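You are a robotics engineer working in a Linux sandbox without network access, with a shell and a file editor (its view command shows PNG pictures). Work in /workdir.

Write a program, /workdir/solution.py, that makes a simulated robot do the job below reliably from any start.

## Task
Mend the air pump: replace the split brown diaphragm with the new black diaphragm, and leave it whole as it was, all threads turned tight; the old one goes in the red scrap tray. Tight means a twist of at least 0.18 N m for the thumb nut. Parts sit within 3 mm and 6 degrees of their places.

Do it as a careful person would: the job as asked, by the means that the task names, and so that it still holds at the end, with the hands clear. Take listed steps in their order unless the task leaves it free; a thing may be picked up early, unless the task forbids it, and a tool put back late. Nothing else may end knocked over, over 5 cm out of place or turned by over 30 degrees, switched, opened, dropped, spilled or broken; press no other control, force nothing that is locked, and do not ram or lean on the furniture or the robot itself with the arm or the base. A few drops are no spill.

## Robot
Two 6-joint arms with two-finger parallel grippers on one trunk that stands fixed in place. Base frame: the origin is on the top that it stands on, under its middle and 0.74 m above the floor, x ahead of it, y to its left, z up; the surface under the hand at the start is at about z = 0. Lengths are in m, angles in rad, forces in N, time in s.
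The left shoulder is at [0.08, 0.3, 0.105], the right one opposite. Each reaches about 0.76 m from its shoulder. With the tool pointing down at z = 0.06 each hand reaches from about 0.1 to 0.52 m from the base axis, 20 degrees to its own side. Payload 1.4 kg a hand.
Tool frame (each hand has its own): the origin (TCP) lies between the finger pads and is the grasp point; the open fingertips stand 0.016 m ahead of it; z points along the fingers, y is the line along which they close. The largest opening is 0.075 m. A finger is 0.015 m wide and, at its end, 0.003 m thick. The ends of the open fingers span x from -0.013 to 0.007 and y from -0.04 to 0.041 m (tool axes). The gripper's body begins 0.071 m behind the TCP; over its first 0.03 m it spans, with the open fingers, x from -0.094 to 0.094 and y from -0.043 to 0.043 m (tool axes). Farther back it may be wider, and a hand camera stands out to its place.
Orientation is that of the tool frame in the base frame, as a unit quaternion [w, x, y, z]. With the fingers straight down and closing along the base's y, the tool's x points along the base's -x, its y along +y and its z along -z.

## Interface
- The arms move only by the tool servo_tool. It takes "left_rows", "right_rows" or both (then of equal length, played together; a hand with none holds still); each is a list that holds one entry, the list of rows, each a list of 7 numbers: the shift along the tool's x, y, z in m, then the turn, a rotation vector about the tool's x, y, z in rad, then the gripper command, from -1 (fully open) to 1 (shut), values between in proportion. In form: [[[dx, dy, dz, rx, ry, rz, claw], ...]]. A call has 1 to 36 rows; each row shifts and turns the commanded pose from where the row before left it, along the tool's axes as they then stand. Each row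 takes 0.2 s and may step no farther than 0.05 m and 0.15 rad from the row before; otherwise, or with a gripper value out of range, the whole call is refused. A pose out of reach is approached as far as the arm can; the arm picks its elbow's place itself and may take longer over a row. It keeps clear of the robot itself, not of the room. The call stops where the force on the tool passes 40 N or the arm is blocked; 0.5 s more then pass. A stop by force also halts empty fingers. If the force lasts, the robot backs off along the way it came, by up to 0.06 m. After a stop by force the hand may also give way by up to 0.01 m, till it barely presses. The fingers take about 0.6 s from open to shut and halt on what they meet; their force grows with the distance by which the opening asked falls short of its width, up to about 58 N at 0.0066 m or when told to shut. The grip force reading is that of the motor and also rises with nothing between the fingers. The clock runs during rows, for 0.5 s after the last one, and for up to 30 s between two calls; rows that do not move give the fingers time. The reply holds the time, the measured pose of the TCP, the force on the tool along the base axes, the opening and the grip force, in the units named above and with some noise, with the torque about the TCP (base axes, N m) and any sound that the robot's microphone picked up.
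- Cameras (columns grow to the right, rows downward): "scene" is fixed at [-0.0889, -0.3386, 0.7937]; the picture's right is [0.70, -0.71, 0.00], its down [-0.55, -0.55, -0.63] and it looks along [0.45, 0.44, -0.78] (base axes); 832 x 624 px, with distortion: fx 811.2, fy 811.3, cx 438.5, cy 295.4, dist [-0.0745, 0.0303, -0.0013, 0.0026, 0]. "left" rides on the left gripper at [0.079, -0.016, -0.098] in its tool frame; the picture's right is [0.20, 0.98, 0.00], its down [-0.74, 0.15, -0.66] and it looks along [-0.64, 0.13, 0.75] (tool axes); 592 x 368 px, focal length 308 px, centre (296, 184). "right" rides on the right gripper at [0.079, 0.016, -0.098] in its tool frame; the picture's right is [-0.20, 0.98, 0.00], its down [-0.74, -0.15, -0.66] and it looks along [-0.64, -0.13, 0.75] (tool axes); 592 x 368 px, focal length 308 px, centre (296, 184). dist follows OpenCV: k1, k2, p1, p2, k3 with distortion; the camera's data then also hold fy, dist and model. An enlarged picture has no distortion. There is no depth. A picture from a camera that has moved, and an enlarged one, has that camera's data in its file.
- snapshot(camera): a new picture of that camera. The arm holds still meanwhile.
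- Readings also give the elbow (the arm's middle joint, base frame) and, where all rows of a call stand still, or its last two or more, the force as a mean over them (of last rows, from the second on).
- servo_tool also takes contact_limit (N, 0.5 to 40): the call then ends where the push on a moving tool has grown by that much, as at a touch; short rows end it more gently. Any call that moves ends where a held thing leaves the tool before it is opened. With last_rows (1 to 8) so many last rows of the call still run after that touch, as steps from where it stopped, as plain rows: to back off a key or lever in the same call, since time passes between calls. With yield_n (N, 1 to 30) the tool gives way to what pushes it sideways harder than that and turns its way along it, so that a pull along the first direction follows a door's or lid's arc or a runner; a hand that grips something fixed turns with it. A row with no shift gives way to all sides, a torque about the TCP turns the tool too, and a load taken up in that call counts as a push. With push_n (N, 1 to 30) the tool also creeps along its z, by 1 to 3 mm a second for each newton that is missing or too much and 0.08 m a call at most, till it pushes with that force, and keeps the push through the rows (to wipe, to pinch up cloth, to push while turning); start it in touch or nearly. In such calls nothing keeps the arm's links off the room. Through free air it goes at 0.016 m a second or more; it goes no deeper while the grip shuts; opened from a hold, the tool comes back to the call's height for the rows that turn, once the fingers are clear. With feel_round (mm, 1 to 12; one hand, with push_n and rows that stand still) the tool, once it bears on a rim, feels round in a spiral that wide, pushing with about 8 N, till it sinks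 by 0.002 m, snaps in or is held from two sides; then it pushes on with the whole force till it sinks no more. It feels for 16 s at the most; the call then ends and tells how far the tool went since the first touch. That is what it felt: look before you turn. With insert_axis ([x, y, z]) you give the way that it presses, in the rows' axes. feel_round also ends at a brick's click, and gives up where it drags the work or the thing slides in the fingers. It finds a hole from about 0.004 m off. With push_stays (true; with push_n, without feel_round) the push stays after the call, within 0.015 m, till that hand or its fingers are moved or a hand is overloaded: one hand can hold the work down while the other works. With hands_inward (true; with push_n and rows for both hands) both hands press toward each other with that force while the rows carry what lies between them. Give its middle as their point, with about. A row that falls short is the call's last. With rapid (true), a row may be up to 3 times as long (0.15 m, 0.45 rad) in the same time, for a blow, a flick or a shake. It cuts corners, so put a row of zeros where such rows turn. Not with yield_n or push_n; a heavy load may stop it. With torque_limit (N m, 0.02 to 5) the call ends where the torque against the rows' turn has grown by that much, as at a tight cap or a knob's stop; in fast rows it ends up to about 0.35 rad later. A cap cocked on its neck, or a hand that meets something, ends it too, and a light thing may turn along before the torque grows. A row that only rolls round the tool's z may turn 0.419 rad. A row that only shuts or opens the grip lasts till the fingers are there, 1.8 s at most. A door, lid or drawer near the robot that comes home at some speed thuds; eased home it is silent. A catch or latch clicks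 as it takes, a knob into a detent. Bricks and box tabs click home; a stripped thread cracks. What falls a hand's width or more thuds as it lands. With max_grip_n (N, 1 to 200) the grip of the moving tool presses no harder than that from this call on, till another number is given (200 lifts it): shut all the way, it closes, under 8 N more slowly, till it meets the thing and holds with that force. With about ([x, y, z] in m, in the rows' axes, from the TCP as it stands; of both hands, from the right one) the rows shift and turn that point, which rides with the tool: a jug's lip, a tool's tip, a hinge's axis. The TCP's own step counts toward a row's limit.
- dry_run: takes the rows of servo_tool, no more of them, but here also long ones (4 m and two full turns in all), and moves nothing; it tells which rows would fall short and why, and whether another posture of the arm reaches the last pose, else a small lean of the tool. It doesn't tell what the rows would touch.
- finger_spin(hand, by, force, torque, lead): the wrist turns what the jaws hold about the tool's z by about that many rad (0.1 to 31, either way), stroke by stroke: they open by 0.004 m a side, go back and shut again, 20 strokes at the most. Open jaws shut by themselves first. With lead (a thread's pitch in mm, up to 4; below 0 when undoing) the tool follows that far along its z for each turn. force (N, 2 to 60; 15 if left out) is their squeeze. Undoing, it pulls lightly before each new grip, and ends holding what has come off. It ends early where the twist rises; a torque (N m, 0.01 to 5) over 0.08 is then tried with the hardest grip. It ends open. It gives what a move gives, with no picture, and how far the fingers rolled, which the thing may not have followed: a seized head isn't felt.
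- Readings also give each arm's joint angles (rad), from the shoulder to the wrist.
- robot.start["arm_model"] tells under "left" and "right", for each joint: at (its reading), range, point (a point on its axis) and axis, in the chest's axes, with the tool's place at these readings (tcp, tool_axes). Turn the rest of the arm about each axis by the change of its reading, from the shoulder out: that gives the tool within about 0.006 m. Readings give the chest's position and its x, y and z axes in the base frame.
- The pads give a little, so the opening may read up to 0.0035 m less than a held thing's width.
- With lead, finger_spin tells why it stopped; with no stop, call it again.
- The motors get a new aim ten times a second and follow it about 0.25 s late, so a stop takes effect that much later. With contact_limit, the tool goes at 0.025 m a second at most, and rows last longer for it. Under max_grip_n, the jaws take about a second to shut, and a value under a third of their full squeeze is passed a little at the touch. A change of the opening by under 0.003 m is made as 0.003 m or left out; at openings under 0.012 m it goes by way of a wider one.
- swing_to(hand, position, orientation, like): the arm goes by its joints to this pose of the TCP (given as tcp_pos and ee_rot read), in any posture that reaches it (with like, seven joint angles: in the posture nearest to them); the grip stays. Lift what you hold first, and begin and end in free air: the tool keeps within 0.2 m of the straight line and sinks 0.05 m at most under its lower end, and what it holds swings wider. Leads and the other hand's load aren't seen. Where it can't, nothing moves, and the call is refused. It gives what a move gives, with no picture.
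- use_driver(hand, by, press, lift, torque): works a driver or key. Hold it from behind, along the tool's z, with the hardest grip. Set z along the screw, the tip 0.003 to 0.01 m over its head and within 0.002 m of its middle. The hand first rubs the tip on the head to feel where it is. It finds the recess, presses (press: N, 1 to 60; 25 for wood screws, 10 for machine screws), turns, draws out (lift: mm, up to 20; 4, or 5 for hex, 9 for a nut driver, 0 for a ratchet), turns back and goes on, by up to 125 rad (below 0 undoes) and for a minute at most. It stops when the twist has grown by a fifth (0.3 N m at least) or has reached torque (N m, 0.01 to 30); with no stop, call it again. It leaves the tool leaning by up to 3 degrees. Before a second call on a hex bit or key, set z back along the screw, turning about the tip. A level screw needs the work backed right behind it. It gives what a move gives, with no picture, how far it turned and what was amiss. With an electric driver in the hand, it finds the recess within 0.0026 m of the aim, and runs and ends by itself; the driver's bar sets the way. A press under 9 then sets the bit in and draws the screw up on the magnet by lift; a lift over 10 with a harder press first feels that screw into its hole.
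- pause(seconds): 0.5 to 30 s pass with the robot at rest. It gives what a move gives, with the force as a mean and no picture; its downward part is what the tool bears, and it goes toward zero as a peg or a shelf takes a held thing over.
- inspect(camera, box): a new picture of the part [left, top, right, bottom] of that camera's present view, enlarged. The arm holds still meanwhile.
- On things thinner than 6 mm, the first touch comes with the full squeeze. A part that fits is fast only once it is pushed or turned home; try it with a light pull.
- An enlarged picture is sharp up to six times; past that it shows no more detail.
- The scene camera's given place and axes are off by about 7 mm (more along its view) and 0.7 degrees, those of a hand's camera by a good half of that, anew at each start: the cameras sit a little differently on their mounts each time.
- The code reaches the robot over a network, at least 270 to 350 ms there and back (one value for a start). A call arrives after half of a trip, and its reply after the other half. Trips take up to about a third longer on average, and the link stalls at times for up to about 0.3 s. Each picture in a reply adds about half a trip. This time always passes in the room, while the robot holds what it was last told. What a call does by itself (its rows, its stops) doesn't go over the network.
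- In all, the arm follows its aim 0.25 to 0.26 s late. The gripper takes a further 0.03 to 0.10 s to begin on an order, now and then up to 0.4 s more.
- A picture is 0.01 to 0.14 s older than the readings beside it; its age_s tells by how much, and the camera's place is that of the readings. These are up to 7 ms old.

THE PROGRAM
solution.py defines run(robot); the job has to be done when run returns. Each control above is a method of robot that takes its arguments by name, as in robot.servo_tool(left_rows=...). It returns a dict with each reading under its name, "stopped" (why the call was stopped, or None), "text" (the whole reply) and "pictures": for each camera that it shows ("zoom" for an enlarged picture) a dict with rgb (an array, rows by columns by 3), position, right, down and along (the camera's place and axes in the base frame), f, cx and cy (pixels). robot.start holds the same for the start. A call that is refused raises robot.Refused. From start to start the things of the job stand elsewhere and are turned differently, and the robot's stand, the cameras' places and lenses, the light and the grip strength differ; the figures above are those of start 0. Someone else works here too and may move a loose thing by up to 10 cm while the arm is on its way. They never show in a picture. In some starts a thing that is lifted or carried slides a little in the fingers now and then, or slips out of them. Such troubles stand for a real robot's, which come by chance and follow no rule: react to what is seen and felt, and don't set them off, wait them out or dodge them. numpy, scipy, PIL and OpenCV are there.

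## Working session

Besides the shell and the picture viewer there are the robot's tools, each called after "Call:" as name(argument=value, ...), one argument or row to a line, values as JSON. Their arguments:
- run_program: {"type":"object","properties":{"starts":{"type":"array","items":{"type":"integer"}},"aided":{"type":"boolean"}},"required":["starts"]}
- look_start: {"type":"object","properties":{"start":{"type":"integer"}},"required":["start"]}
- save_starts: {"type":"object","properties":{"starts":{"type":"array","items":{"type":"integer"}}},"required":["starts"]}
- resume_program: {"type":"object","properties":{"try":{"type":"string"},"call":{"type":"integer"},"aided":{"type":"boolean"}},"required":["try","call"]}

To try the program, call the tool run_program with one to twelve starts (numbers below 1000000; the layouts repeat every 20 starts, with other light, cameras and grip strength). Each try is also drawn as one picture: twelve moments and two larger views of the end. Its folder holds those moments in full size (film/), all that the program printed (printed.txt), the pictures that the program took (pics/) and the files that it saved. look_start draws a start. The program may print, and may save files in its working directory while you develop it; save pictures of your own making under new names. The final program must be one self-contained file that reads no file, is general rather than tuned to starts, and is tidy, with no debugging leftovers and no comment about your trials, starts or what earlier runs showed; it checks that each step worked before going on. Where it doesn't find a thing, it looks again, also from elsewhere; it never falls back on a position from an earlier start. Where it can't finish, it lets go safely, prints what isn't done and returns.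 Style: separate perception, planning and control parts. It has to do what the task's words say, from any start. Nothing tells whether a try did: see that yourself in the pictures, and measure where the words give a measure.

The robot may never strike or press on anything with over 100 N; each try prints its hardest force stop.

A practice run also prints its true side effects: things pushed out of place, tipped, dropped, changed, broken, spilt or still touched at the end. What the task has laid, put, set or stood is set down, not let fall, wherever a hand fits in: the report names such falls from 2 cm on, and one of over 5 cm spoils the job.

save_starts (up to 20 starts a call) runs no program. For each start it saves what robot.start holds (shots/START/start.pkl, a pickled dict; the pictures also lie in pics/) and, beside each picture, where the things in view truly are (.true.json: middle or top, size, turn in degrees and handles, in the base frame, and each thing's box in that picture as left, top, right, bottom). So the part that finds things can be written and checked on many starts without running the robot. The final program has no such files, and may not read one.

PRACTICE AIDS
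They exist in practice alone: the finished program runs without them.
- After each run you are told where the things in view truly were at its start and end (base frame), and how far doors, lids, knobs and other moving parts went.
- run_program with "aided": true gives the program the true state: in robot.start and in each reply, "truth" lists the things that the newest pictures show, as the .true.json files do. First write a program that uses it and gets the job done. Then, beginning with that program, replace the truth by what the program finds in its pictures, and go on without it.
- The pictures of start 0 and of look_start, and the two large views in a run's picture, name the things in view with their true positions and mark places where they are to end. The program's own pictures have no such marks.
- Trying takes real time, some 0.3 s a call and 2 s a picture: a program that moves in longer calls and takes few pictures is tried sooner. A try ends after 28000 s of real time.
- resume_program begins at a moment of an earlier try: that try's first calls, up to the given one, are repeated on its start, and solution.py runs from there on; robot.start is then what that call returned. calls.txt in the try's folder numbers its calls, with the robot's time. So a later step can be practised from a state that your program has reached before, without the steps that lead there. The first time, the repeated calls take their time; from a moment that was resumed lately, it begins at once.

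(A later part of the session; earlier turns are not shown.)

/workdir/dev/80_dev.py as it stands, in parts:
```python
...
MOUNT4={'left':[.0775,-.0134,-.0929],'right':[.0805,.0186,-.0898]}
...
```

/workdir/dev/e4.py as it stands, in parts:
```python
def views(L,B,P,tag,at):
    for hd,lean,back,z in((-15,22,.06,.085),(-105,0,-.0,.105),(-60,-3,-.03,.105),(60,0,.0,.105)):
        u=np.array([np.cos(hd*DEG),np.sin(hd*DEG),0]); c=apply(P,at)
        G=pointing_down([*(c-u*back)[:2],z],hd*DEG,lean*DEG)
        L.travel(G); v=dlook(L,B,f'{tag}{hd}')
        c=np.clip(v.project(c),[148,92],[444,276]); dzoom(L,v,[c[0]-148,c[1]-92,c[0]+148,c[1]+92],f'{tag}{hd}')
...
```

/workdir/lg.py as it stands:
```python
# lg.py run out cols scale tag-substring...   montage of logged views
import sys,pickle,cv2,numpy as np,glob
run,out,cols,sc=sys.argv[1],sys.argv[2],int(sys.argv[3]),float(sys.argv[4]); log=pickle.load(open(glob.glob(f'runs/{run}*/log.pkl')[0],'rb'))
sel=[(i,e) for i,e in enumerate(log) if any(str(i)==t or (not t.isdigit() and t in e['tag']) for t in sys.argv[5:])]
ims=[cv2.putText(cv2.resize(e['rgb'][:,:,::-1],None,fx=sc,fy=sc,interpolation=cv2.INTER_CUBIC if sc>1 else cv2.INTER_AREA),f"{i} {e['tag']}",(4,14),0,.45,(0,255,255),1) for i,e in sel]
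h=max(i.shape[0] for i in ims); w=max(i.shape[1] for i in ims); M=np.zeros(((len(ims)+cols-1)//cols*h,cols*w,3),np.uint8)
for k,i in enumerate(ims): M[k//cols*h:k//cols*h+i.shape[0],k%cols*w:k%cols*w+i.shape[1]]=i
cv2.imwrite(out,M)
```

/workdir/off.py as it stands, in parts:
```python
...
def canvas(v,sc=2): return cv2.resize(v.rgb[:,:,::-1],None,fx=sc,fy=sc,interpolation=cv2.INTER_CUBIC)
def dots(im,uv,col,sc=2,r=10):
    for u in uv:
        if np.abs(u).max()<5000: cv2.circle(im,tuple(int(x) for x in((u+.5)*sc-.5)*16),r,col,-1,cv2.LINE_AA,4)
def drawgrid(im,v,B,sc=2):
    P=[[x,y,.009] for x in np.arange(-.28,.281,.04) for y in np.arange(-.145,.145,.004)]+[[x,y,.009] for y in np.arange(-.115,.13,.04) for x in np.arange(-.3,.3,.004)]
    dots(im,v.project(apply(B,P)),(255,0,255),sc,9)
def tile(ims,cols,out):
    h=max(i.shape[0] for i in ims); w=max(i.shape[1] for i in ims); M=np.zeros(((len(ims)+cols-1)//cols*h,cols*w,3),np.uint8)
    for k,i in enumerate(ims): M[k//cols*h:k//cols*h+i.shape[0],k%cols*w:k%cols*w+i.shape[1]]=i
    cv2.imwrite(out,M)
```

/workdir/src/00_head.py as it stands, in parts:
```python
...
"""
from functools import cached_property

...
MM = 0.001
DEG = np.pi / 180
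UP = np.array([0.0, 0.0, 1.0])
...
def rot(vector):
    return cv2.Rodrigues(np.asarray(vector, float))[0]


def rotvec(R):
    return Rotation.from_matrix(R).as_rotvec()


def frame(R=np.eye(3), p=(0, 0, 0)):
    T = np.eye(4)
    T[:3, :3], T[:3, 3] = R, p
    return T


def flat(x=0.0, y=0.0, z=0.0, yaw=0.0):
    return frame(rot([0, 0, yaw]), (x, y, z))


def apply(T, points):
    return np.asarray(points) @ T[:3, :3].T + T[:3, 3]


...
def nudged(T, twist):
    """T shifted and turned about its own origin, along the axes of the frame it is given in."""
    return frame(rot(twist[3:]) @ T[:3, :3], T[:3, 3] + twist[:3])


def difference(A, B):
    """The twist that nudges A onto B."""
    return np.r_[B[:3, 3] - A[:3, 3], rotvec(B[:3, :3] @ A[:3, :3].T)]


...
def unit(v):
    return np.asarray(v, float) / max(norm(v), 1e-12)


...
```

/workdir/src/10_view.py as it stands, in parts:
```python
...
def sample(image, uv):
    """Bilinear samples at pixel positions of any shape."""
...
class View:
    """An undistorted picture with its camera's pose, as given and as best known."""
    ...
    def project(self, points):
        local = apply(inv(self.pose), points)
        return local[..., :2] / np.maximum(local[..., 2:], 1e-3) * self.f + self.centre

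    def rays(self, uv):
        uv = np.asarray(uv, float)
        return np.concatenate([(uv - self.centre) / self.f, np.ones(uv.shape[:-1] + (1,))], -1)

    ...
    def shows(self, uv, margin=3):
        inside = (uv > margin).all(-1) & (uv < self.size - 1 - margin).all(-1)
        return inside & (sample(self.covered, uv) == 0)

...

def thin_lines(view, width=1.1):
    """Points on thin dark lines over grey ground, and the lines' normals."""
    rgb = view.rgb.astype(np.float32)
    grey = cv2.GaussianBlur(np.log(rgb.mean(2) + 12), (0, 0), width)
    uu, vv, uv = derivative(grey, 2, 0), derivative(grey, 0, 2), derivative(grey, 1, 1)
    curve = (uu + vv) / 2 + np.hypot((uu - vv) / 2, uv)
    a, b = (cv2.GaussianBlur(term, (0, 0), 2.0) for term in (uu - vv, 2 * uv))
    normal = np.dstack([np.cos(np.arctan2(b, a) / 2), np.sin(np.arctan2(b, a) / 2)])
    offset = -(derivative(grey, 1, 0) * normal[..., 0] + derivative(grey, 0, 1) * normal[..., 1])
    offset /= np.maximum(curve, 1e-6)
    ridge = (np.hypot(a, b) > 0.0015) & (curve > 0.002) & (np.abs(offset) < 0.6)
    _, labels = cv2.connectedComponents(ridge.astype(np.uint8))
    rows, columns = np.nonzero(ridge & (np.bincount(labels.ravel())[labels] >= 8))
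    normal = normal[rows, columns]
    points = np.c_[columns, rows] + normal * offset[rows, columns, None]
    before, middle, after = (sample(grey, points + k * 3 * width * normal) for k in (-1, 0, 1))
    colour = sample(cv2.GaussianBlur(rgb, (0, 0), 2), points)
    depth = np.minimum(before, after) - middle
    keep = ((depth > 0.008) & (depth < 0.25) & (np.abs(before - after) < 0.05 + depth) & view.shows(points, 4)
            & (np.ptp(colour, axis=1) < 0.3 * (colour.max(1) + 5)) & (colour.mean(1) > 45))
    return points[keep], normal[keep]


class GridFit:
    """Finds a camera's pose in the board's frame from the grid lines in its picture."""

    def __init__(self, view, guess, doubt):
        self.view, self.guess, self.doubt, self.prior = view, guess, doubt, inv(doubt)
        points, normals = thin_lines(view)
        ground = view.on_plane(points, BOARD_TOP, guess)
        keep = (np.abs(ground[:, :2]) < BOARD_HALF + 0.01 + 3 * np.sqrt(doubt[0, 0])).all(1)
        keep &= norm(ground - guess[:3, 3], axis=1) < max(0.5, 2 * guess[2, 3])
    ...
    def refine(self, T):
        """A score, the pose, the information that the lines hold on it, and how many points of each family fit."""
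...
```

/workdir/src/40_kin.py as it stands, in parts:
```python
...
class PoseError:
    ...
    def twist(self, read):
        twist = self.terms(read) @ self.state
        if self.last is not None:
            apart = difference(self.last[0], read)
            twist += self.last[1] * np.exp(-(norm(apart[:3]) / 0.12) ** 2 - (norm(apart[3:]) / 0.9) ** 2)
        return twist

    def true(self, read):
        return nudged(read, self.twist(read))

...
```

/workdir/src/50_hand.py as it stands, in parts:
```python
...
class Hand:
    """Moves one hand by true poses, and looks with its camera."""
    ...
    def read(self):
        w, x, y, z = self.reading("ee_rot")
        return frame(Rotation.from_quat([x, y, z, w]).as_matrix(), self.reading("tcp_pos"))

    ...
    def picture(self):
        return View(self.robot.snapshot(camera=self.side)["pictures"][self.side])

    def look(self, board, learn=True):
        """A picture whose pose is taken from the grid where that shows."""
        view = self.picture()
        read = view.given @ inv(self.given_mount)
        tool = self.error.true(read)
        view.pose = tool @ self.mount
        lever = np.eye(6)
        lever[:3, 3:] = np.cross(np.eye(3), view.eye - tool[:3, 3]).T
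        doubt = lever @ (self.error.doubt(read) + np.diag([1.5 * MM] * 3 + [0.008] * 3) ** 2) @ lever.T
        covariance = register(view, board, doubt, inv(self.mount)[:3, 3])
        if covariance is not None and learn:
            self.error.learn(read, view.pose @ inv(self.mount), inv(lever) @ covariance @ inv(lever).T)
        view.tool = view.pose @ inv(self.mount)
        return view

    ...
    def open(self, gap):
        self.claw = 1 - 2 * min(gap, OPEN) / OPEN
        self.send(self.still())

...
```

View /workdir/v/a.png

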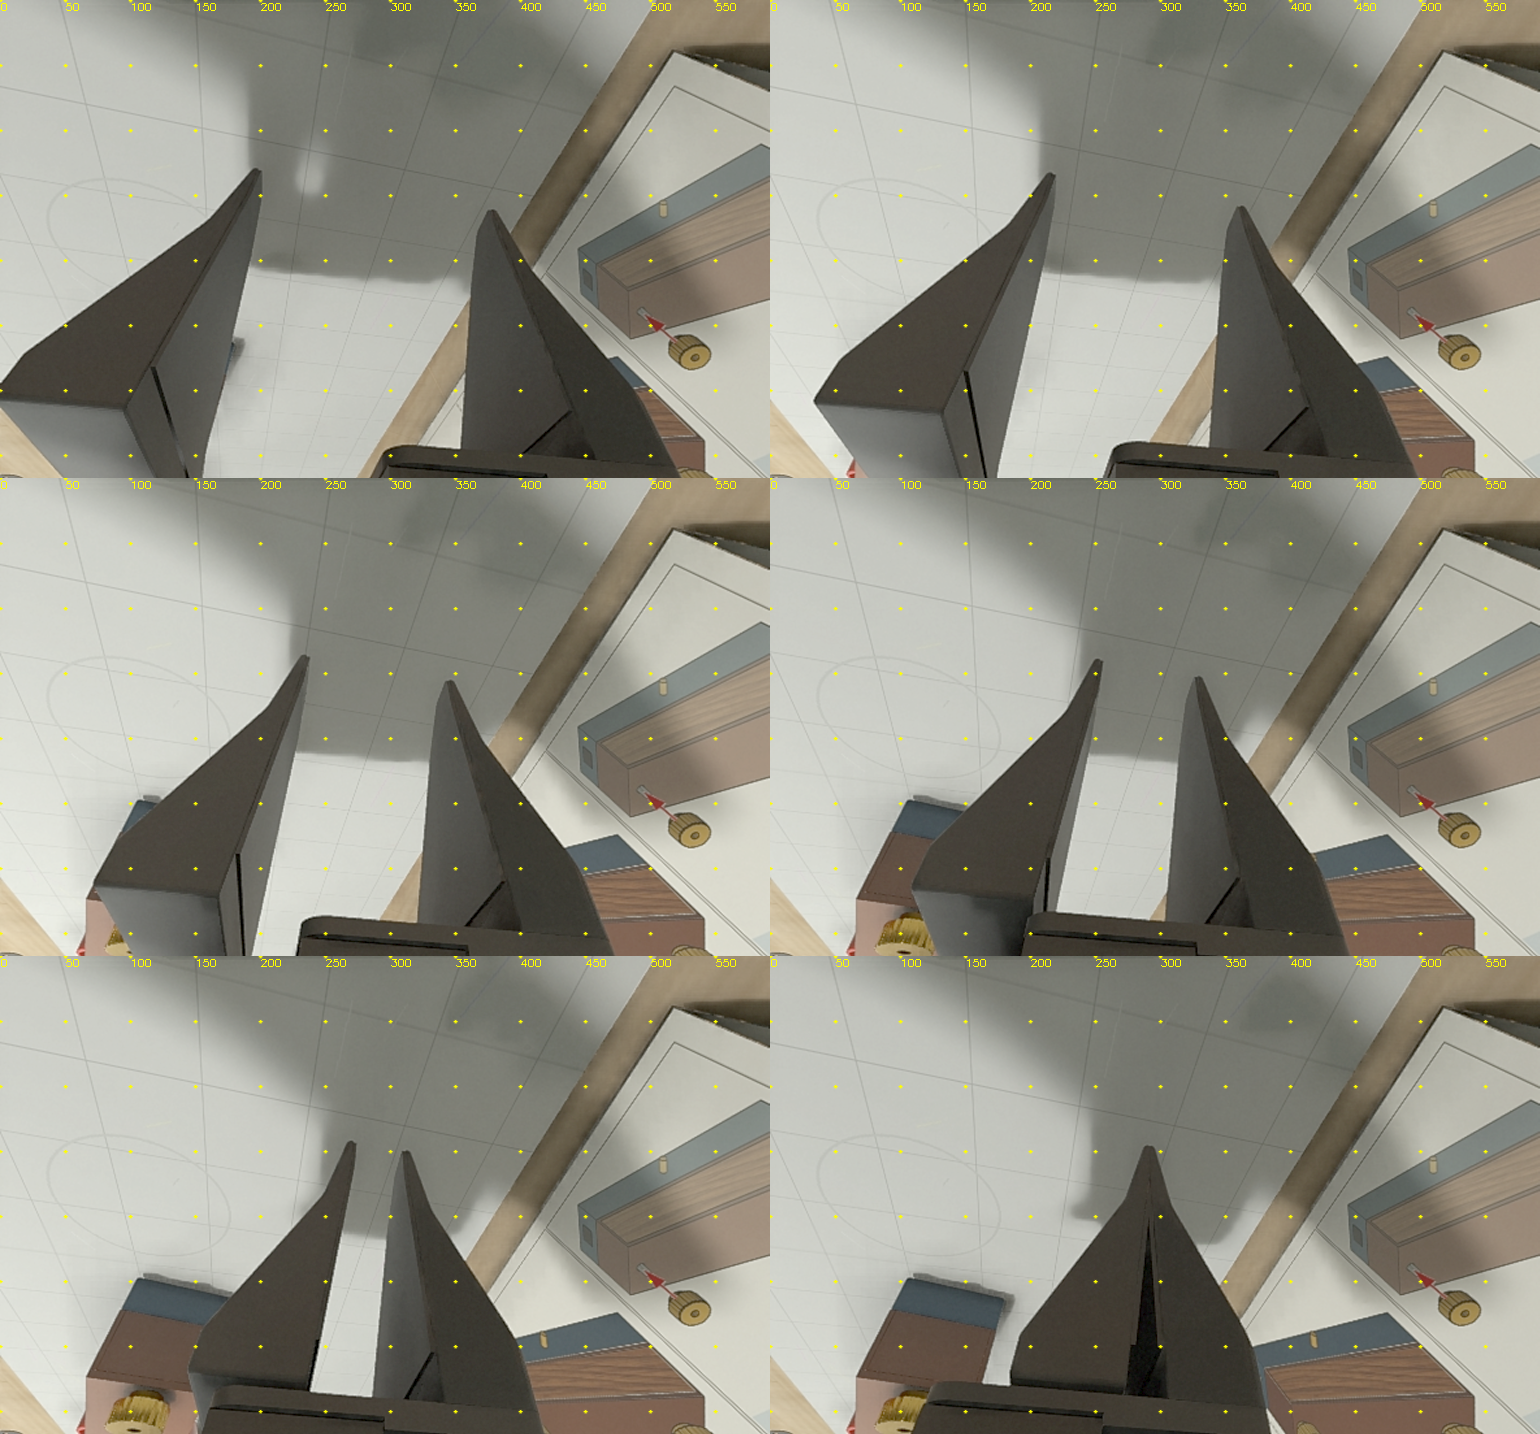

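```bash
cd /workdir && cat > src/20_shapes.py <<'EOF'


# ======================================================================================
# Perception: fitting the edges of known shapes to pictures
# ======================================================================================

def points_along(a, b, step):
    count = max(2, int(norm(np.subtract(b, a)) / step))
    shares = (np.arange(count)[:, None] + 0.5) / count
    return a + shares * np.subtract(b, a), np.tile(unit(np.subtract(b, a)), (count, 1))


class Wire:
    """Straight edges that hide nothing."""
    normals = None

    def __init__(self, segments):
        self.segments = np.array(segments, float)

    def edges(self, eye, step):
        return [points_along(a, b, step) for a, b in self.segments]


class Box(Wire):
    """Corners in millimetres."""

    def __init__(self, low, high):
        low, high = np.array(low) * MM, np.array(high) * MM
        corners = [np.where(pick, high, low) for pick in np.ndindex(2, 2, 2)]
        super().__init__([(a, b) for a in corners for b in corners if (b > a).sum() == 1 and (b >= a).all()])
        self.normals, self.offsets = np.r_[np.eye(3), -np.eye(3)], np.r_[high, -low]


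class Cylinder:
    """Upright, on the x axis, in millimetres; without a top it is just a circle, as the rim of a hole is."""

    def __init__(self, x, radius, bottom, top=None):
        self.middle, self.radius = np.array([x * MM, 0, 0]), radius * MM
        self.heights, self.normals = [z * MM for z in (bottom, top) if z is not None], None
        if top is not None:
            sides = self.spokes(np.arange(20) * np.pi / 10)
            self.normals = np.r_[sides, [UP, -UP]]
            self.offsets = np.r_[sides @ self.middle + 0.985 * self.radius, top * MM, -bottom * MM]

    @staticmethod
    def spokes(angles):
        return np.c_[np.cos(angles), np.sin(angles), np.zeros(len(angles))]

    def edges(self, eye, step):
        spokes = self.spokes(np.linspace(0, 2 * np.pi, max(12, int(2 * np.pi * self.radius / step)), endpoint=False))
        edges = [(self.middle + self.radius * spokes + UP * z, np.cross(UP, spokes)) for z in self.heights]
        x, y, _ = eye - self.middle
        if len(self.heights) == 2 and np.hypot(x, y) > 1.2 * self.radius:
            for spoke in self.spokes(np.arctan2(y, x) + np.array([-1, 1]) * np.arccos(self.radius / np.hypot(x, y))):
                edges.append(points_along(*(self.middle + self.radius * spoke + UP * z for z in self.heights), step))
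        return edges


def hidden(points, eye, shapes):
    """Which points lie behind or inside the shapes."""
    result = np.zeros(len(points), bool)
    for shape in shapes:
        if shape.normals is not None:
            slopes = (eye - points) @ shape.normals.T + 1e-12
            crossings = (shape.offsets - 0.1 * MM - points @ shape.normals.T) / slopes
            enter, leave = np.where(slopes < 0, crossings, 0).max(1), np.where(slopes > 0, crossings, 1).min(1)
            result |= np.maximum(enter, 0) < np.minimum(leave, 1)
    return result


def visible(view, points, others):
    shown = view.shows(view.project(points)) & (apply(inv(view.pose), points)[:, 2] > 0.01)
    for shapes, pose in others:
        shown &= ~hidden(apply(inv(pose), points), apply(inv(pose), view.eye), shapes)
    return shown


def outline(view, shapes, pose, others=()):
    """The edge points that should show: in the shape's frame, as pixels, and the edges' normals there."""
    eye = apply(inv(pose), view.eye)
    edges = [edge for shape in shapes for edge in shape.edges(eye, max(4 * norm(eye) / view.f, 0.5 * MM))]
    points, directions = (np.vstack(column) for column in zip(*edges))
    keep = visible(view, apply(pose, points), others) & ~hidden(points, eye, shapes)
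    points, directions = points[keep], directions[keep]
    uv = view.project(apply(pose, points))
    along = view.project(apply(pose, points + 1e-4 * directions)) - uv
    along /= norm(along, axis=1, keepdims=True) + 1e-12
    return points, uv, along[:, ::-1] * [-1, 1]


def nearest_edges(view, uv, normals, reach):
    """For each point, the offset along its normal to an edge in the picture, and how clear that edge is."""
    offsets = np.arange(-np.ceil(2.5 * reach), np.ceil(2.5 * reach) + 0.1, 0.5)
    du, dv = (sample(gradient, uv[:, None] + normals[:, None] * offsets[:, None]) for gradient in view.gradients)
    nu, nv = normals[:, 0, None, None], normals[:, 1, None, None]
    across, along = norm(du * nu + dv * nv, axis=-1), norm(du * nv - dv * nu, axis=-1)
    middle = across[:, 1:-1]
    peaks = (middle >= across[:, :-2]) & (middle > across[:, 2:]) & (middle > 2 * along[:, 1:-1])
    clarity = peaks * middle ** 2 / (middle ** 2 + 0.025 ** 2)
    best, index = (clarity * np.exp(-0.5 * (offsets[1:-1] / reach) ** 2)).argmax(1), np.arange(len(uv))
    left, centre, right = (across[index, best + k] for k in range(3))
    shift = np.clip(0.25 * (left - right) / np.minimum(left - 2 * centre + right, -1e-9), -0.5, 0.5)
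    return offsets[best + 1] + shift, clarity[index, best]


def moved(pose, twist):
    return pose @ frame(rot(twist[3:]), twist[:3])


class Fit:
    """The pose at which the shapes' edges best match the views.

    `spread` tells how far the pose may lie from the guess, along and about the shapes' own axes. `support` is
    the share of the edge points that were found, and `sigma` the uncertainty that is left.
    """

    def __init__(self, views, shapes, guess, spread, others=(), start=None, reaches=(6, 4, 3, 2, 1.5, 1, 1)):
        self.pose = (guess if start is None else start).copy()
        prior = np.diag(np.maximum(spread, 1e-6) ** -2.0)
        for reach in reaches:
            off = inv(guess) @ self.pose
            information, pull = prior.copy(), -prior @ np.r_[off[:3, 3], rotvec(off[:3, :3])]
            self.found = self.count = 0
            for view in views:
                points, uv, normals = outline(view, shapes(view) if callable(shapes) else shapes, self.pose, others)
                offsets, clarity = nearest_edges(view, uv, normals, reach)
                J = np.array([((view.project(apply(moved(self.pose, 1e-5 * step), points)) - uv) * normals).sum(1)
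                              for step in np.eye(6)]).T / 1e-5
                weighted = J.T * clarity / (1 + (offsets / reach) ** 2) ** 2 / 4
                information += weighted @ J
                pull += weighted @ offsets
                self.found += clarity[np.abs(offsets) < 1.2].sum()
                self.count += len(points)
            self.pose = moved(self.pose, np.linalg.solve(information, pull))
        self.support = self.found / max(self.count, 1)
        self.sigma = np.sqrt(np.diag(inv(information)))
EOF
cat >> off.py <<'EOF'
def drawfit(im,v,shapes,T,sc=2,others=()):
    P,uv,n=outline(v,shapes,T,others); d,q=nearest_edges(v,uv,n,1.); ok=(np.abs(d)<1.2)&(q>.3)
    dots(im,uv[ok],(0,255,0),sc); dots(im,uv[~ok],(0,0,255),sc); return im
def paramfit(x0,sig,build,reaches=(4,3,2,1.5,1,1,1)):
    """build(x)-> list of (view,shapes,T,others); fits params by edge distance"""
    x=np.array(x0,float); sig=np.array(sig,float)
    for reach in reaches:
        H=np.diag(sig**-2.); g=-(x-x0)/sig**2; base=build(x); pert=[build(x+np.eye(len(x))[k]*sig[k]*1e-4) for k in range(len(x))]
        for j,(v,sh,T,oth) in enumerate(base):
            eye=apply(inv(T),v.eye); step=max(3*norm(eye)/v.f,.0004)*1.0137
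            def pts(v,sh,T):
                eye=apply(inv(T),v.eye); e=[e for s in sh for e in s.edges(eye,step)]; return [np.vstack(c) for c in zip(*e)]
            P,D=pts(v,sh,T); keep=visible(v,apply(T,P),oth)&~hidden(P,eye,sh); P,D=P[keep],D[keep]
            uv=v.project(apply(T,P)); a=v.project(apply(T,P+1e-4*D))-uv; a/=norm(a,axis=1,keepdims=True)+1e-12; n=a[:,::-1]*[-1,1]
            d,q=nearest_edges(v,uv,n,reach); J=np.zeros((len(P),len(x)))
            for k in range(len(x)):
                v2,s2,T2,_=pert[k][j]; P2=pts(v2,s2,T2)[0]
                if len(P2)==len(keep): J[:,k]=((v2.project(apply(T2,P2[keep]))-uv)*n).sum(1)/(sig[k]*1e-4)
            J[np.abs(J*sig).max(1)>3000]=0
            w=J.T*q/(1+(d/reach)**2)**2/4; H+=w@J; g+=w@d
        x=x+np.linalg.solve(H,g)
    return x,np.sqrt(np.diag(inv(H)))
import copy
def reposed(v,T): w=copy.copy(v); w.pose=T; return w
EOF
cat > t12.py <<'EOF'
exec(open('off.py').read())
from lib0 import pose
from scipy.optimize import least_squares
log=pickle.load(open('runs/006_start4/log.pkl','rb')); V=[]
for i in(0,2,3,4,5,6,8,10,11,12,13,14):
    tag,cam,box,r,p=log[i]; v=View(p); v.gradients; v.pose=inv(pose(r,cam))@v.given; v.pose[:3,3]=MOUNT4[cam]; v.gap=r[cam+'_finger_gap']; v.cam=cam; V.append(v)
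obs={'knee':[(0,-1,212,217),(2,-1,268,234),(4,-1,326,237),(5,-1,356,243),(5,1,401,249),(0,1,530,280),(2,1,484,264)],'shoulder':[(0,-1,22,356),(2,-1,117,362),(4,-1,202,376),(5,-1,250,378),(5,1,480,378),(4,1,517,382),(2,1,582,392)],'corner':[(1,-1,44,401),(2,-1,95,406),(4,-1,188,412),(5,-1,241,422)]}
for k,o in obs.items():
    f=lambda p:np.concatenate([V[i].project(np.array([p[0],s*(V[i].gap/2+p[1]),p[2]]))-np.array([u,w])/1.3 for i,s,u,w in o]); r=least_squares(f,[0.01,.01,-.03]); print(k,r.x*1e3,r.fun)
for i,s,u,w in((0,-1,201,478),(0,-1,262,190),(0,1,462,448),(0,1,477,236),(2,1,418,440),(2,-1,252,478)):
    d=V[i].pose[:3,:3]@V[i].rays(np.array([u,w])/1.3); print((V[i].eye+d*(s*V[i].gap/2-V[i].eye[1])/d[1])*1e3)
EOF
python3 t12.py
```

```text
knee [  6.5671   6.3617 -13.8958] [-2.4204  3.6904  1.0484 -2.1492  0.7544  2.2697 -0.7309  0.9664  0.5694  1.8606  1.3506 -6.906  -1.9214 -0.4998]
shoulder [  3.0618  25.1816 -50.8008] [11.2959 -7.1135  5.7969 -4.3184  3.7144 -8.4984 -2.6453 -6.7763  7.883  13.2301  4.606  12.8382  4.6447 10.1935]
corner [  7.0988  23.6182 -62.1743] [-0.6555  0.3156 -0.1014  0.0704  2.8987  2.0178 -2.1406 -2.4564]
[-49.9052 -37.5    -53.8892]
[ -3.4462 -37.5     16.6343]
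[-47.1885  37.5    -41.3321]
[-6.1434 37.5    14.1961]
[-44.8134  22.5    -41.0599]
[-28.5344 -22.5    -59.6686]
```

```bash
cd /workdir && cat >> t12.py <<'EOF'
init={}
for sg in(-1,1):
    for k,o in obs.items():
        o=[a for a in o if a[1]==sg]
        if o:
            f=lambda p:np.concatenate([V[i].project(np.array([p[0],s*(V[i].gap/2+p[1]),p[2]]))-np.array([u,w])/1.3 for i,s,u,w in o]); r=least_squares(f,[0.01,.01,-.03]); print(sg,k,r.x*1e3,np.abs(r.fun).max()); init[sg,k]=r.x
    o=[(0,201,478),(1,997-770,478),(2,252,478),(4,309,1388-956)] if sg<0 else [(0,462,448),(1,1210-770,443),(2,418,440),(4,373,1388-956)]
    def f(p):
        out=[]
        for i,u,w in o:
            a,b=V[i].project(np.array([[-.004,sg*V[i].gap/2,.016],[p[0],sg*(V[i].gap/2+p[1]),-.05]])); d=unit(b-a); e=np.array([u,w])/1.3-a; out.append(d[0]*e[1]-d[1]*e[0])
        return out
    r=least_squares(f,[-.03,0]); print(sg,'inner',r.x*1e3,r.fun); init[sg,'inner']=np.r_[r.x,-.05]
x0=np.array([[init[sg,'inner'],[-.004,0,.016],[.0053,0,.016],[.0053,.003,.016],init[sg,'knee'],init[sg,'shoulder']] for sg in(-1,1)])
sig=np.ones_like(x0)*.002; sig[:,1:4]=.0007; sig[:,1:4,2]=.00001; sig[:,0,2]=1e-5; sig[:,1:3,1]=.0003
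def wires(F,gap):
    W=[]
    for sg,f in zip((-1,1),F):
        p=(f+[0,gap/2,0])*[1,sg,1]; W+=[(p[k],p[k+1]) for k in(0,2,3,4)]
    return [Wire(W)]
for v in V: v.covered[335:]=1
VV=[v for v in V if v.gap>.02]
def build(x):
    F=x[:36].reshape(2,6,3); m={'left':x[36:42],'right':x[42:48]}
    return [(reposed(v,nudged(v.pose,m[v.cam])),wires(F,v.gap),np.eye(4),()) for v in VV]
x,sd=paramfit(np.r_[x0.ravel(),np.zeros(12)],np.r_[sig.ravel(),([.0007]*3+[.004]*3)*2],build,(6,6,4,4,3,2,1.5,1,1,1))
print(np.round(x[:36].reshape(2,6,3)*1e3,1).tolist(),x[36:]*1e3)
ims=[drawfit(canvas(v,1.3),v,sh,T,1.3) for v,sh,T,_ in build(x)]; tile([ims[i] for i in(0,3,4,7)],2,'v/a.png')
EOF
python3 t12.py | tail -9
```

```text
[-28.5344 -22.5    -59.6686]
-1 knee [  5.8861   6.4589 -12.5018] 3.3294228127110443
-1 shoulder [  6.8484  23.941  -54.7033] 2.3694346924077934
-1 corner [  7.0988  23.6182 -62.1743] 2.8986805664257247
-1 inner [-68.5465   3.3027] [ 0.0896 -0.2145  0.1422 -0.0209]
1 knee [  6.7617   6.0962 -15.0502] 5.093409981240768
1 shoulder [  7.9616  21.3562 -50.247 ] 1.4963666610610744
1 inner [-64.999    3.2975] [-0.3899  0.2803  0.3532 -0.2422]
[[[-67.3, 3.5, -50.0], [-4.5, -0.5, 16.0], [5.3, 0.0, 16.0], [5.3, 2.9, 16.0], [5.9, 7.5, -11.7], [6.0, 25.2, -54.2]], [[-64.7, 2.8, -50.0], [-4.4, -0.5, 16.0], [5.1, 0.0, 16.0], [5.5, 2.7, 16.0], [6.1, 7.5, -12.4], [5.8, 23.3, -49.4]]] [ 0.8893  0.1001 -0.2097  0.5975 -0.9695  0.2691  0.3234  0.3023 -0.6174 -1.8949  3.0505 -0.5832]
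```

View /workdir/v/a.png

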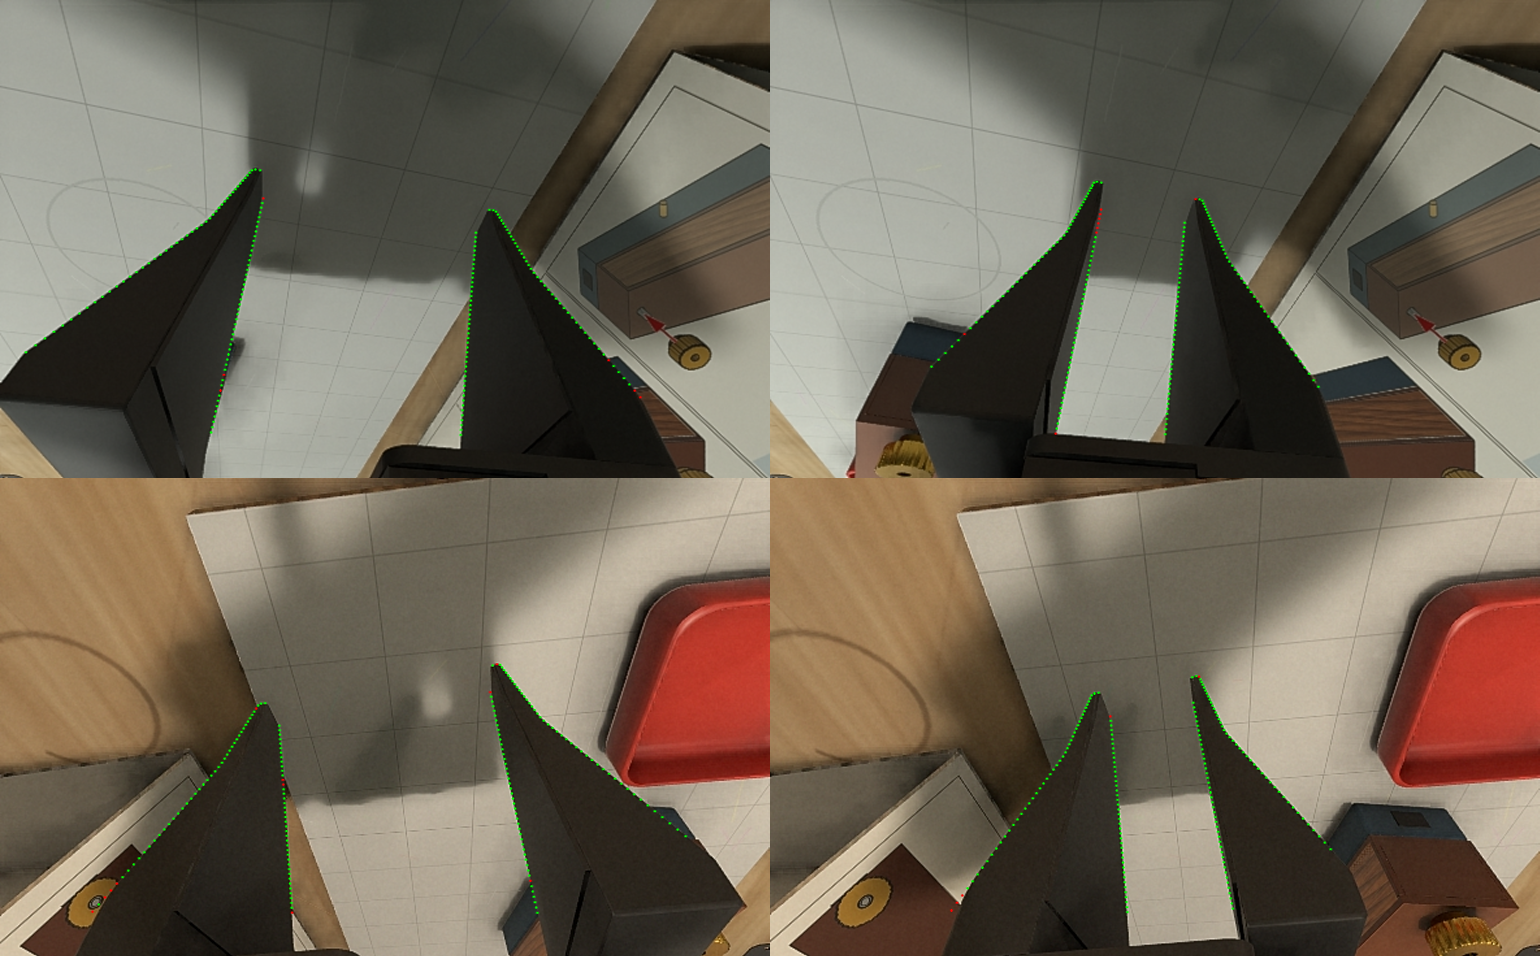

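```bash
cd /workdir
cat > src/25_fingers.py <<'EOF'


# ======================================================================================
# Perception: the hand's own fingers
# ======================================================================================

# A finger's outline in the tool's frame, with y counted outward from its pad.
FINGER = np.array([(-66, 3.2, -50), (-4.5, -0.5, 16), (5.2, 0, 16), (5.4, 2.8, 16), (6, 7.5, -12), (6, 24.4, -52),
                   (7, 25, -65), (6, 0, -65), (-80, 3, -65), (-80, 25, -65)]) * MM
FINGER_FACES = [(8, 1, 2, 7), (2, 3, 4, 5, 6, 7), (6, 7, 8, 9)]
FINGER_EDGES = [(0, 1), (2, 3), (3, 4), (4, 5)]
FINGERTIP = 16 * MM


def fingers(gap):
    return [(FINGER + [0, gap / 2, 0]) * [1, side, 1] for side in (-1, 1)]


def finger_mask(view, tool, gap, margin):
    """The pixels that the gripper covers."""
    mask = np.zeros(view.rgb.shape[:2], np.uint8)
    faces = [finger[list(face)] for finger in fingers(gap) for face in FINGER_FACES]
    faces.append(np.array([(12, -70, -60), (12, 70, -60), (-60, 70, -75), (-60, -70, -75)]) * MM)
    for face in faces:
        cv2.fillPoly(mask, [np.round(view.project(apply(tool, face))).astype(np.int32)], 1)
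    return cv2.dilate(mask, cv2.getStructuringElement(cv2.MORPH_ELLIPSE, (2 * margin + 1,) * 2))


def fit_mount(views, given):
    """The camera's true pose in the tool's frame, from the empty fingers' outlines, and how well they fit."""
    def shapes(view):
        return [Wire([finger[list(edge)] for finger in fingers(view.gap) for edge in FINGER_EDGES])]

    views = [copy(view) for view in views]
    for view in views:
        view.pose, view.covered = given, np.zeros_like(view.covered)
    starts = [flat(x * MM, y * MM, z * MM) for x in (-5, 0, 5) for y in (-4, 0, 4) for z in (-6, 0, 6)]
    spread = [5 * MM] * 3 + [0.006] * 3
    start = max((Fit(views[:1], shapes, np.eye(4), spread, start=start, reaches=(5, 3, 2, 1)) for start in starts),
                key=lambda fit: fit.support).pose
    fit = Fit(views, shapes, np.eye(4), spread, start=start)
    return inv(fit.pose) @ given, fit.support
EOF
sed -i 's/^from functools import cached_property$/from copy import copy\nfrom functools import cached_property/' src/00_head.py
python3 - <<'EOF'
s=open('src/10_view.py').read()
a=s.index('def thin_lines'); b=s.index('class GridFit')
s=s[:a]+'''def line_filter(angle, width=1.1, length=3.5):
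    """Answers to a thin dark line whose normal has this angle."""
    v, u = np.mgrid[-8:9, -8:9]
    across, along = (u * np.cos(angle) + v * np.sin(angle)) / width, (v * np.cos(angle) - u * np.sin(angle)) / length
    bell = np.exp(-(across ** 2 + along ** 2) / 2)
    kernel = bell * (across ** 2 - (bell * across ** 2).sum() / bell.sum())
    return (kernel / norm(kernel)).astype(np.float32)


def thin_lines(view):
    """Points on thin dark lines over grey ground that stand out from the grain, and the lines' normals."""
    rgb = view.rgb.astype(np.float32)
    grey, angles = rgb.mean(2), np.arange(12) * np.pi / 12
    answers = np.array([cv2.filter2D(grey, -1, line_filter(angle)) for angle in angles])
    strength = answers.max(0)
    crosswise = np.take_along_axis(answers, (answers.argmax(0)[None] + 6) % 12, 0)[0]
    grain = cv2.medianBlur(np.clip(np.abs(crosswise) * 20, 0, 255).astype(np.uint8), 25) / 20 + 0.25
    rows, columns = np.nonzero((strength > 4.5 * grain) & (strength > 3 * np.abs(crosswise)) & (view.covered == 0))
    angle = np.angle(np.exp(2j * angles) @ np.maximum(answers[:, rows, columns], 0) ** 2) / 2
    points, normals = np.c_[columns, rows].astype(float), np.c_[np.cos(angle), np.sin(angle)]
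    left, middle, right = (sample(strength, points + k * normals) for k in (-1, 0, 1))
    keep = (middle >= left) & (middle > right)
    offsets = 0.5 * (left - right)[keep] / (left - 2 * middle + right)[keep]
    points, normals = points[keep] + offsets[:, None] * normals[keep], normals[keep]

    along = np.arange(-4, 5, 2)[:, None, None] * normals[:, ::-1] * [-1, 1]
    before, middle, after = (sample(grey, points + along + 3 * k * normals).mean(0) for k in (-1, 0, 1))
    depth = np.minimum(before, after) - middle
    colour = sample(cv2.GaussianBlur(rgb, (0, 0), 2), points)
    keep = ((depth > 0.25 * np.abs(before - after)) & (depth < 0.3 * middle) & view.shows(points, 5)
            & (np.ptp(colour, axis=1) < 0.33 * (colour.max(1) + 5)) & (middle > 30))
    return points[keep], normals[keep]


'''+s[b:]
open('src/10_view.py','w').write(s)
EOF
cat > t10.py <<'EOF'
exec(open('off.py').read())
from lib0 import pose
ims=[]
for s,ii in((3,(0,7,11,28)),(14,(18,21))):
    b=[t for t in json.load(open(f'shots/{s}/pics/000_scene.true.json'))['things'] if 'board' in t['name']][0]; B=flat(*b['centre'][:2],0,b['yaw']*DEG)
    log=pickle.load(open(f'runs/008_start{s}/log.pkl','rb'))
    for i in ii:
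        v=View(log[i][3]); v.gap=.075; t=time.time(); M,sup=fit_mount([v],inv(pose(log[i][2],'left'))@v.given); print(M[:3,3]*1e3,sup,time.time()-t); v.pose=log[i][4]; v.covered=finger_mask(v,v.pose@inv(M),.075,4)
        sc=1.3; im=canvas(v,sc); im[cv2.resize(v.covered,im.shape[1::-1])>0,0]=150; drawgrid(im,v,B,sc); t=time.time(); dots(im,thin_lines(v)[0],(0,255,0),sc,7); ims.append(im)
        g=GridFit(v,inv(B)@v.pose,np.diag([.003]*3+[.01]*3)**2); r=g.refine(g.guess); print(s,i,r[0],r[3],len(g.index),np.sqrt(np.diag(inv(r[2])))*[1e3,1e3,1e3,57,57,57],time.time()-t)
tile(ims,2,'v/a.png')
EOF
python3 t10.py
```

```text
Traceback (most recent call last):
  File "/workdir/t10.py", line 8, in <module>
    v=View(log[i][3]); v.gap=.075; t=time.time(); M,sup=fit_mount([v],inv(pose(log[i][2],'left'))@v.given); print(M[:3,3]*1e3,sup,time.time()-t); v.pose=log[i][4]; v.covered=finger_mask(v,v.pose@inv(M),.075,4)
                                                        ~~~~~~~~~^^^^^^^^^^^^^^^^^^^^^^^^^^^^^^^^^^^^^^^^^
  File "<string>", line 449, in fit_mount
TypeError: 'module' object is not callable. Did you mean: 'copy.copy(...)'?
```

View /workdir/v/a.png

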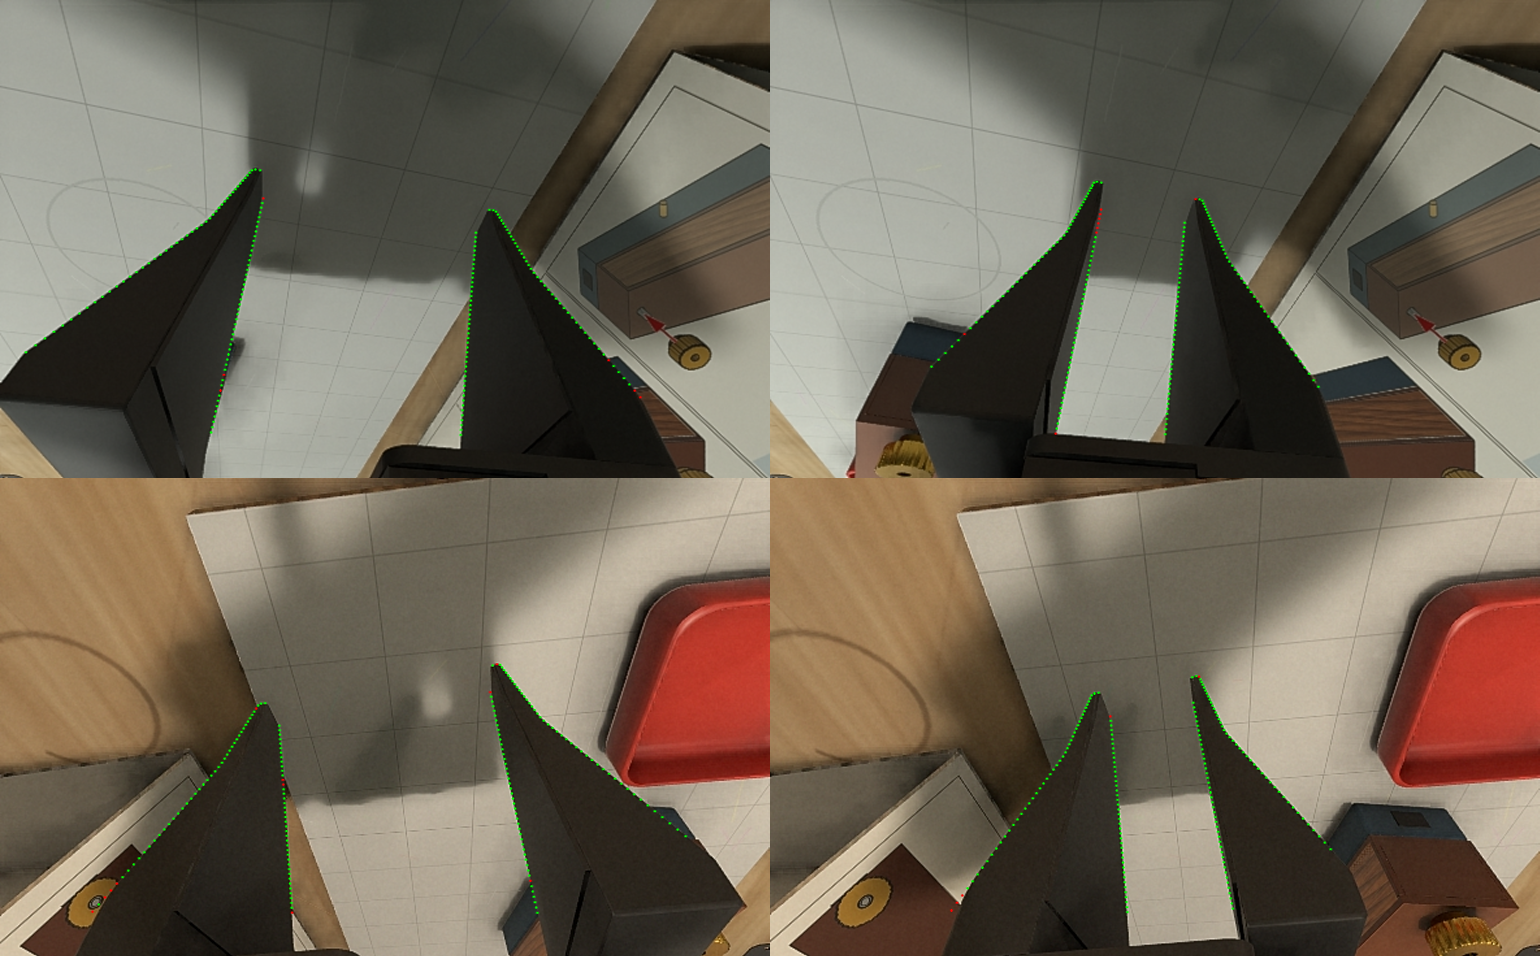

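```bash
cd /workdir && sed -i '/^import copy$/d; s/copy.copy(/copy(/' off.py && python3 t10.py && python3 -c "
import cv2; i=cv2.imread('v/a.png'); cv2.imwrite('v/a.png',cv2.resize(i,None,fx=.8,fy=.8,interpolation=cv2.INTER_AREA))"
```

```text
[  78.9839  -14.8192 -100.2665] 0.8482527558231208 0.17708754539489746
3 0 1619.1914267073025 [1149 1360] 2849 [0.2878 0.4031 0.1924 0.0871 0.0732 0.0322] 0.31180310249328613
[  79.013   -14.9603 -100.0764] 0.8546925021485804 0.1666574478149414
3 7 1561.9001662539983 [1121 1259] 2855 [0.2888 0.4215 0.2661 0.0923 0.06   0.0343] 0.31630563735961914
[ 78.8343 -14.7479 -99.5142] 0.8658803035798437 0.18006634712219238
3 11 1262.497954597881 [1116  827] 2259 [0.2751 0.4066 0.2283 0.0879 0.0746 0.0339] 0.29540491104125977
[ 78.7342 -14.5429 -99.6883] 0.8385038464755985 0.18783259391784668
3 28 1461.7112188676874 [1146 1160] 2742 [0.2738 0.4485 0.1994 0.0946 0.0705 0.0327] 0.3251683712005615
[  81.6807  -19.6268 -100.2111] 0.8313397329589 0.20387554168701172
14 18 548.9689807398064 [265 489] 2823 [0.7098 1.0278 0.4934 0.2405 0.1657 0.0985] 0.32954978942871094
[  81.2715  -19.8266 -100.1788] 0.9040385098425273 0.1791980266571045
14 21 533.3648426042217 [620 316] 1911 [1.2702 5.0891 1.0713 0.5989 0.3683 0.3876] 0.30994439125061035
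```

View /workdir/v/a.png

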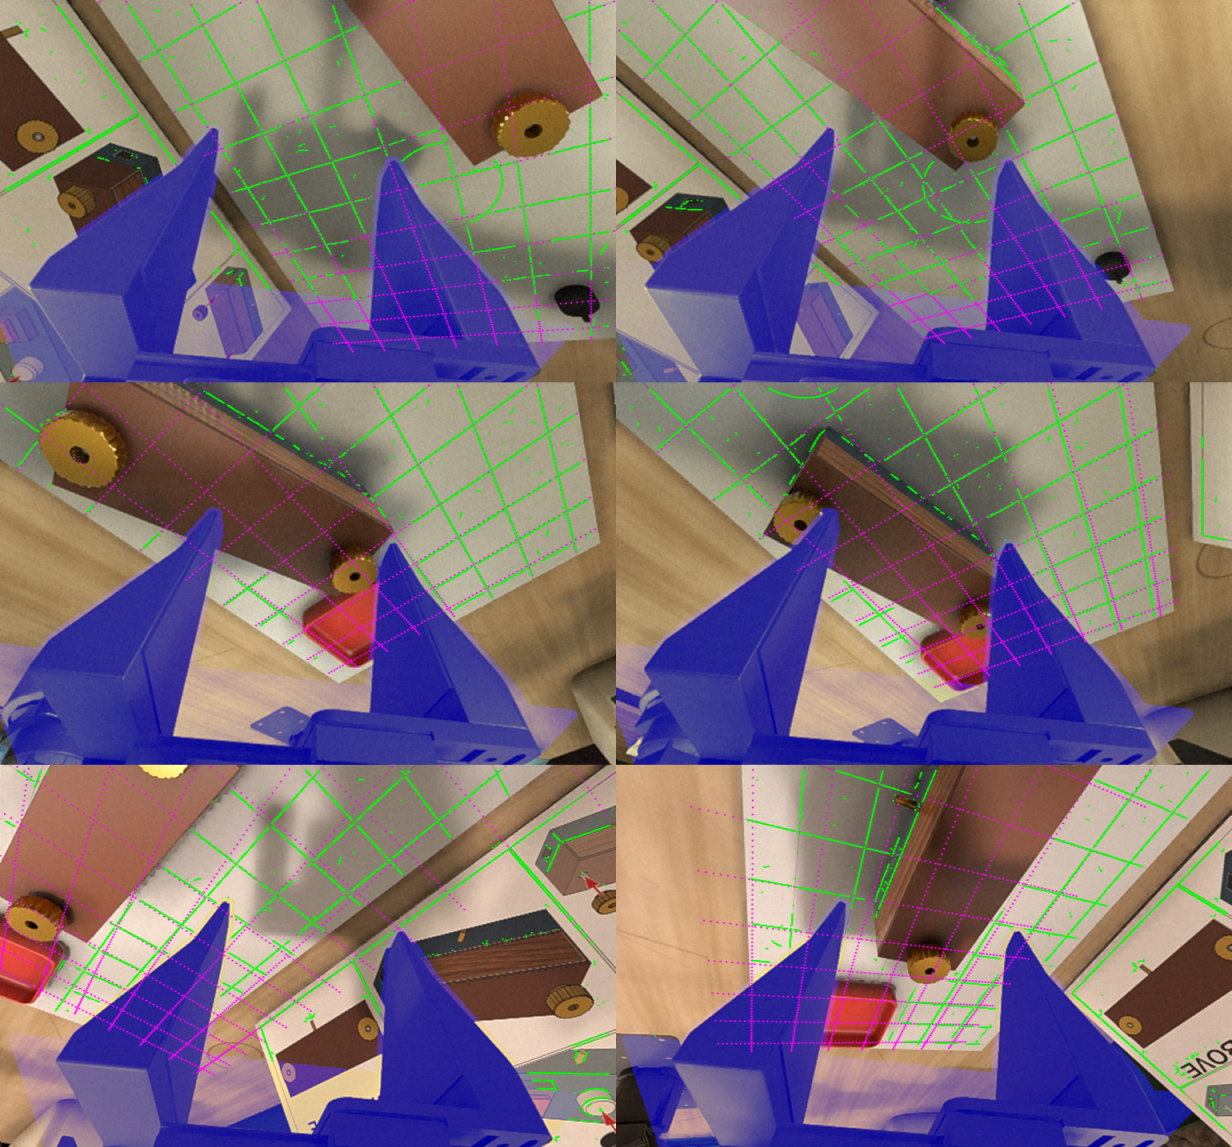

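```bash
cd /workdir && python3 - <<'EOF'
s=open('src/25_fingers.py').read()
s=s.replace("[(12, -70, -60), (12, 70, -60), (-60, 70, -75), (-60, -70, -75)]","[(12, -60, -66), (12, 60, -66), (-60, 60, -75), (-60, -60, -75)]")
open('src/25_fingers.py','w').write(s)
s=open('src/50_hand.py').read()
s=s.replace('''        return View(self.robot.snapshot(camera=self.side)["pictures"][self.side])
''','''        view = View(self.robot.snapshot(camera=self.side)["pictures"][self.side])
        view.gap = self.gap
        return view
''')
s=s.replace('''        view.pose = tool @ self.mount
''','''        view.pose = tool @ self.mount
        view.covered = finger_mask(view, tool, view.gap, 3)
''')
open('src/50_hand.py','w').write(s)
EOF
cat > t9.py <<'EOF'
exec(open('off.py').read())
np.set_printoptions(precision=2,suppress=True,linewidth=200)
class Fake:
    def __init__(s,start): s.start=start; s.pic=start['pictures']['left']
    def snapshot(s,camera): return {'pictures':{camera:s.pic}}
for s in(3,14,15):
    b=[t for t in json.load(open(f'shots/{s}/pics/000_scene.true.json'))['things'] if 'board' in t['name']][0]; B=flat(*b['centre'][:2],0,b['yaw']*DEG)
    log=pickle.load(open(f'runs/008_start{s}/log.pkl','rb')); f=Fake(pickle.load(open(f'shots/{s}/start.pkl','rb'))); h=Hand(f,'left')
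    vs=[View(l[3]) for l in log[:3]]
    for v in vs: v.gap=.075
    h.mount,sup=fit_mount(vs,h.given_mount); print(s,h.mount[:3,3]*1e3,sup); I=[]
    for i,(tag,_,r,p,T) in enumerate(log):
        f.pic=p; h.reply=r; before=h.error.true(View(p).given@inv(h.given_mount)); v=h.look(B); d=difference(before,v.tool)*[1e3,1e3,1e3,57,57,57]
        if not v.registered or norm(d[:3])>2.5: print('  ',i,v.registered,d)
        if i>3: I.append(d)
    print('  innov',np.std(I,0),'state',np.round(h.error.state*1e3))
EOF
python3 t9.py
```

```text
3 [ 79.   -15.3  -99.91] 0.8115216365339032
   0 True [ 7.3   1.26  4.81 -0.26  0.08 -0.47]
  innov [0.47 0.69 0.36 0.09 0.09 0.14] state [-16.  -7.  10.  21. -21. -13. -20. -32. -52.   7.  -0.   2.   7. -10.  -7.   0.  -1.  -1.  -1.  -2.   2.]
14 [  81.41  -19.58 -100.37] 0.8239445841640842
   0 True [ 7.54 -0.41  3.3   1.42 -2.   -0.73]
  innov [0.52 0.69 0.33 0.08 0.09 0.14] state [ -1.  -3.   2.  15.  29. -18. -18. -28. -49.   4.  -4.   1.   6. -11.  -1.   0.  -0.  -1.   3.   2.   2.]
15 [  81.07  -22.27 -100.6 ] 0.8089896342893237
   0 True [ 7.97  2.86  3.98 -0.06  0.91  0.56]
  innov [0.54 0.68 0.34 0.09 0.1  0.15] state [-19.  -1.   4.  41. -21.   6. -17. -33. -53.  10.  -0.   2.   5. -17. -11.   1.  -1.  -1.   0.  -3.   0.]
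```

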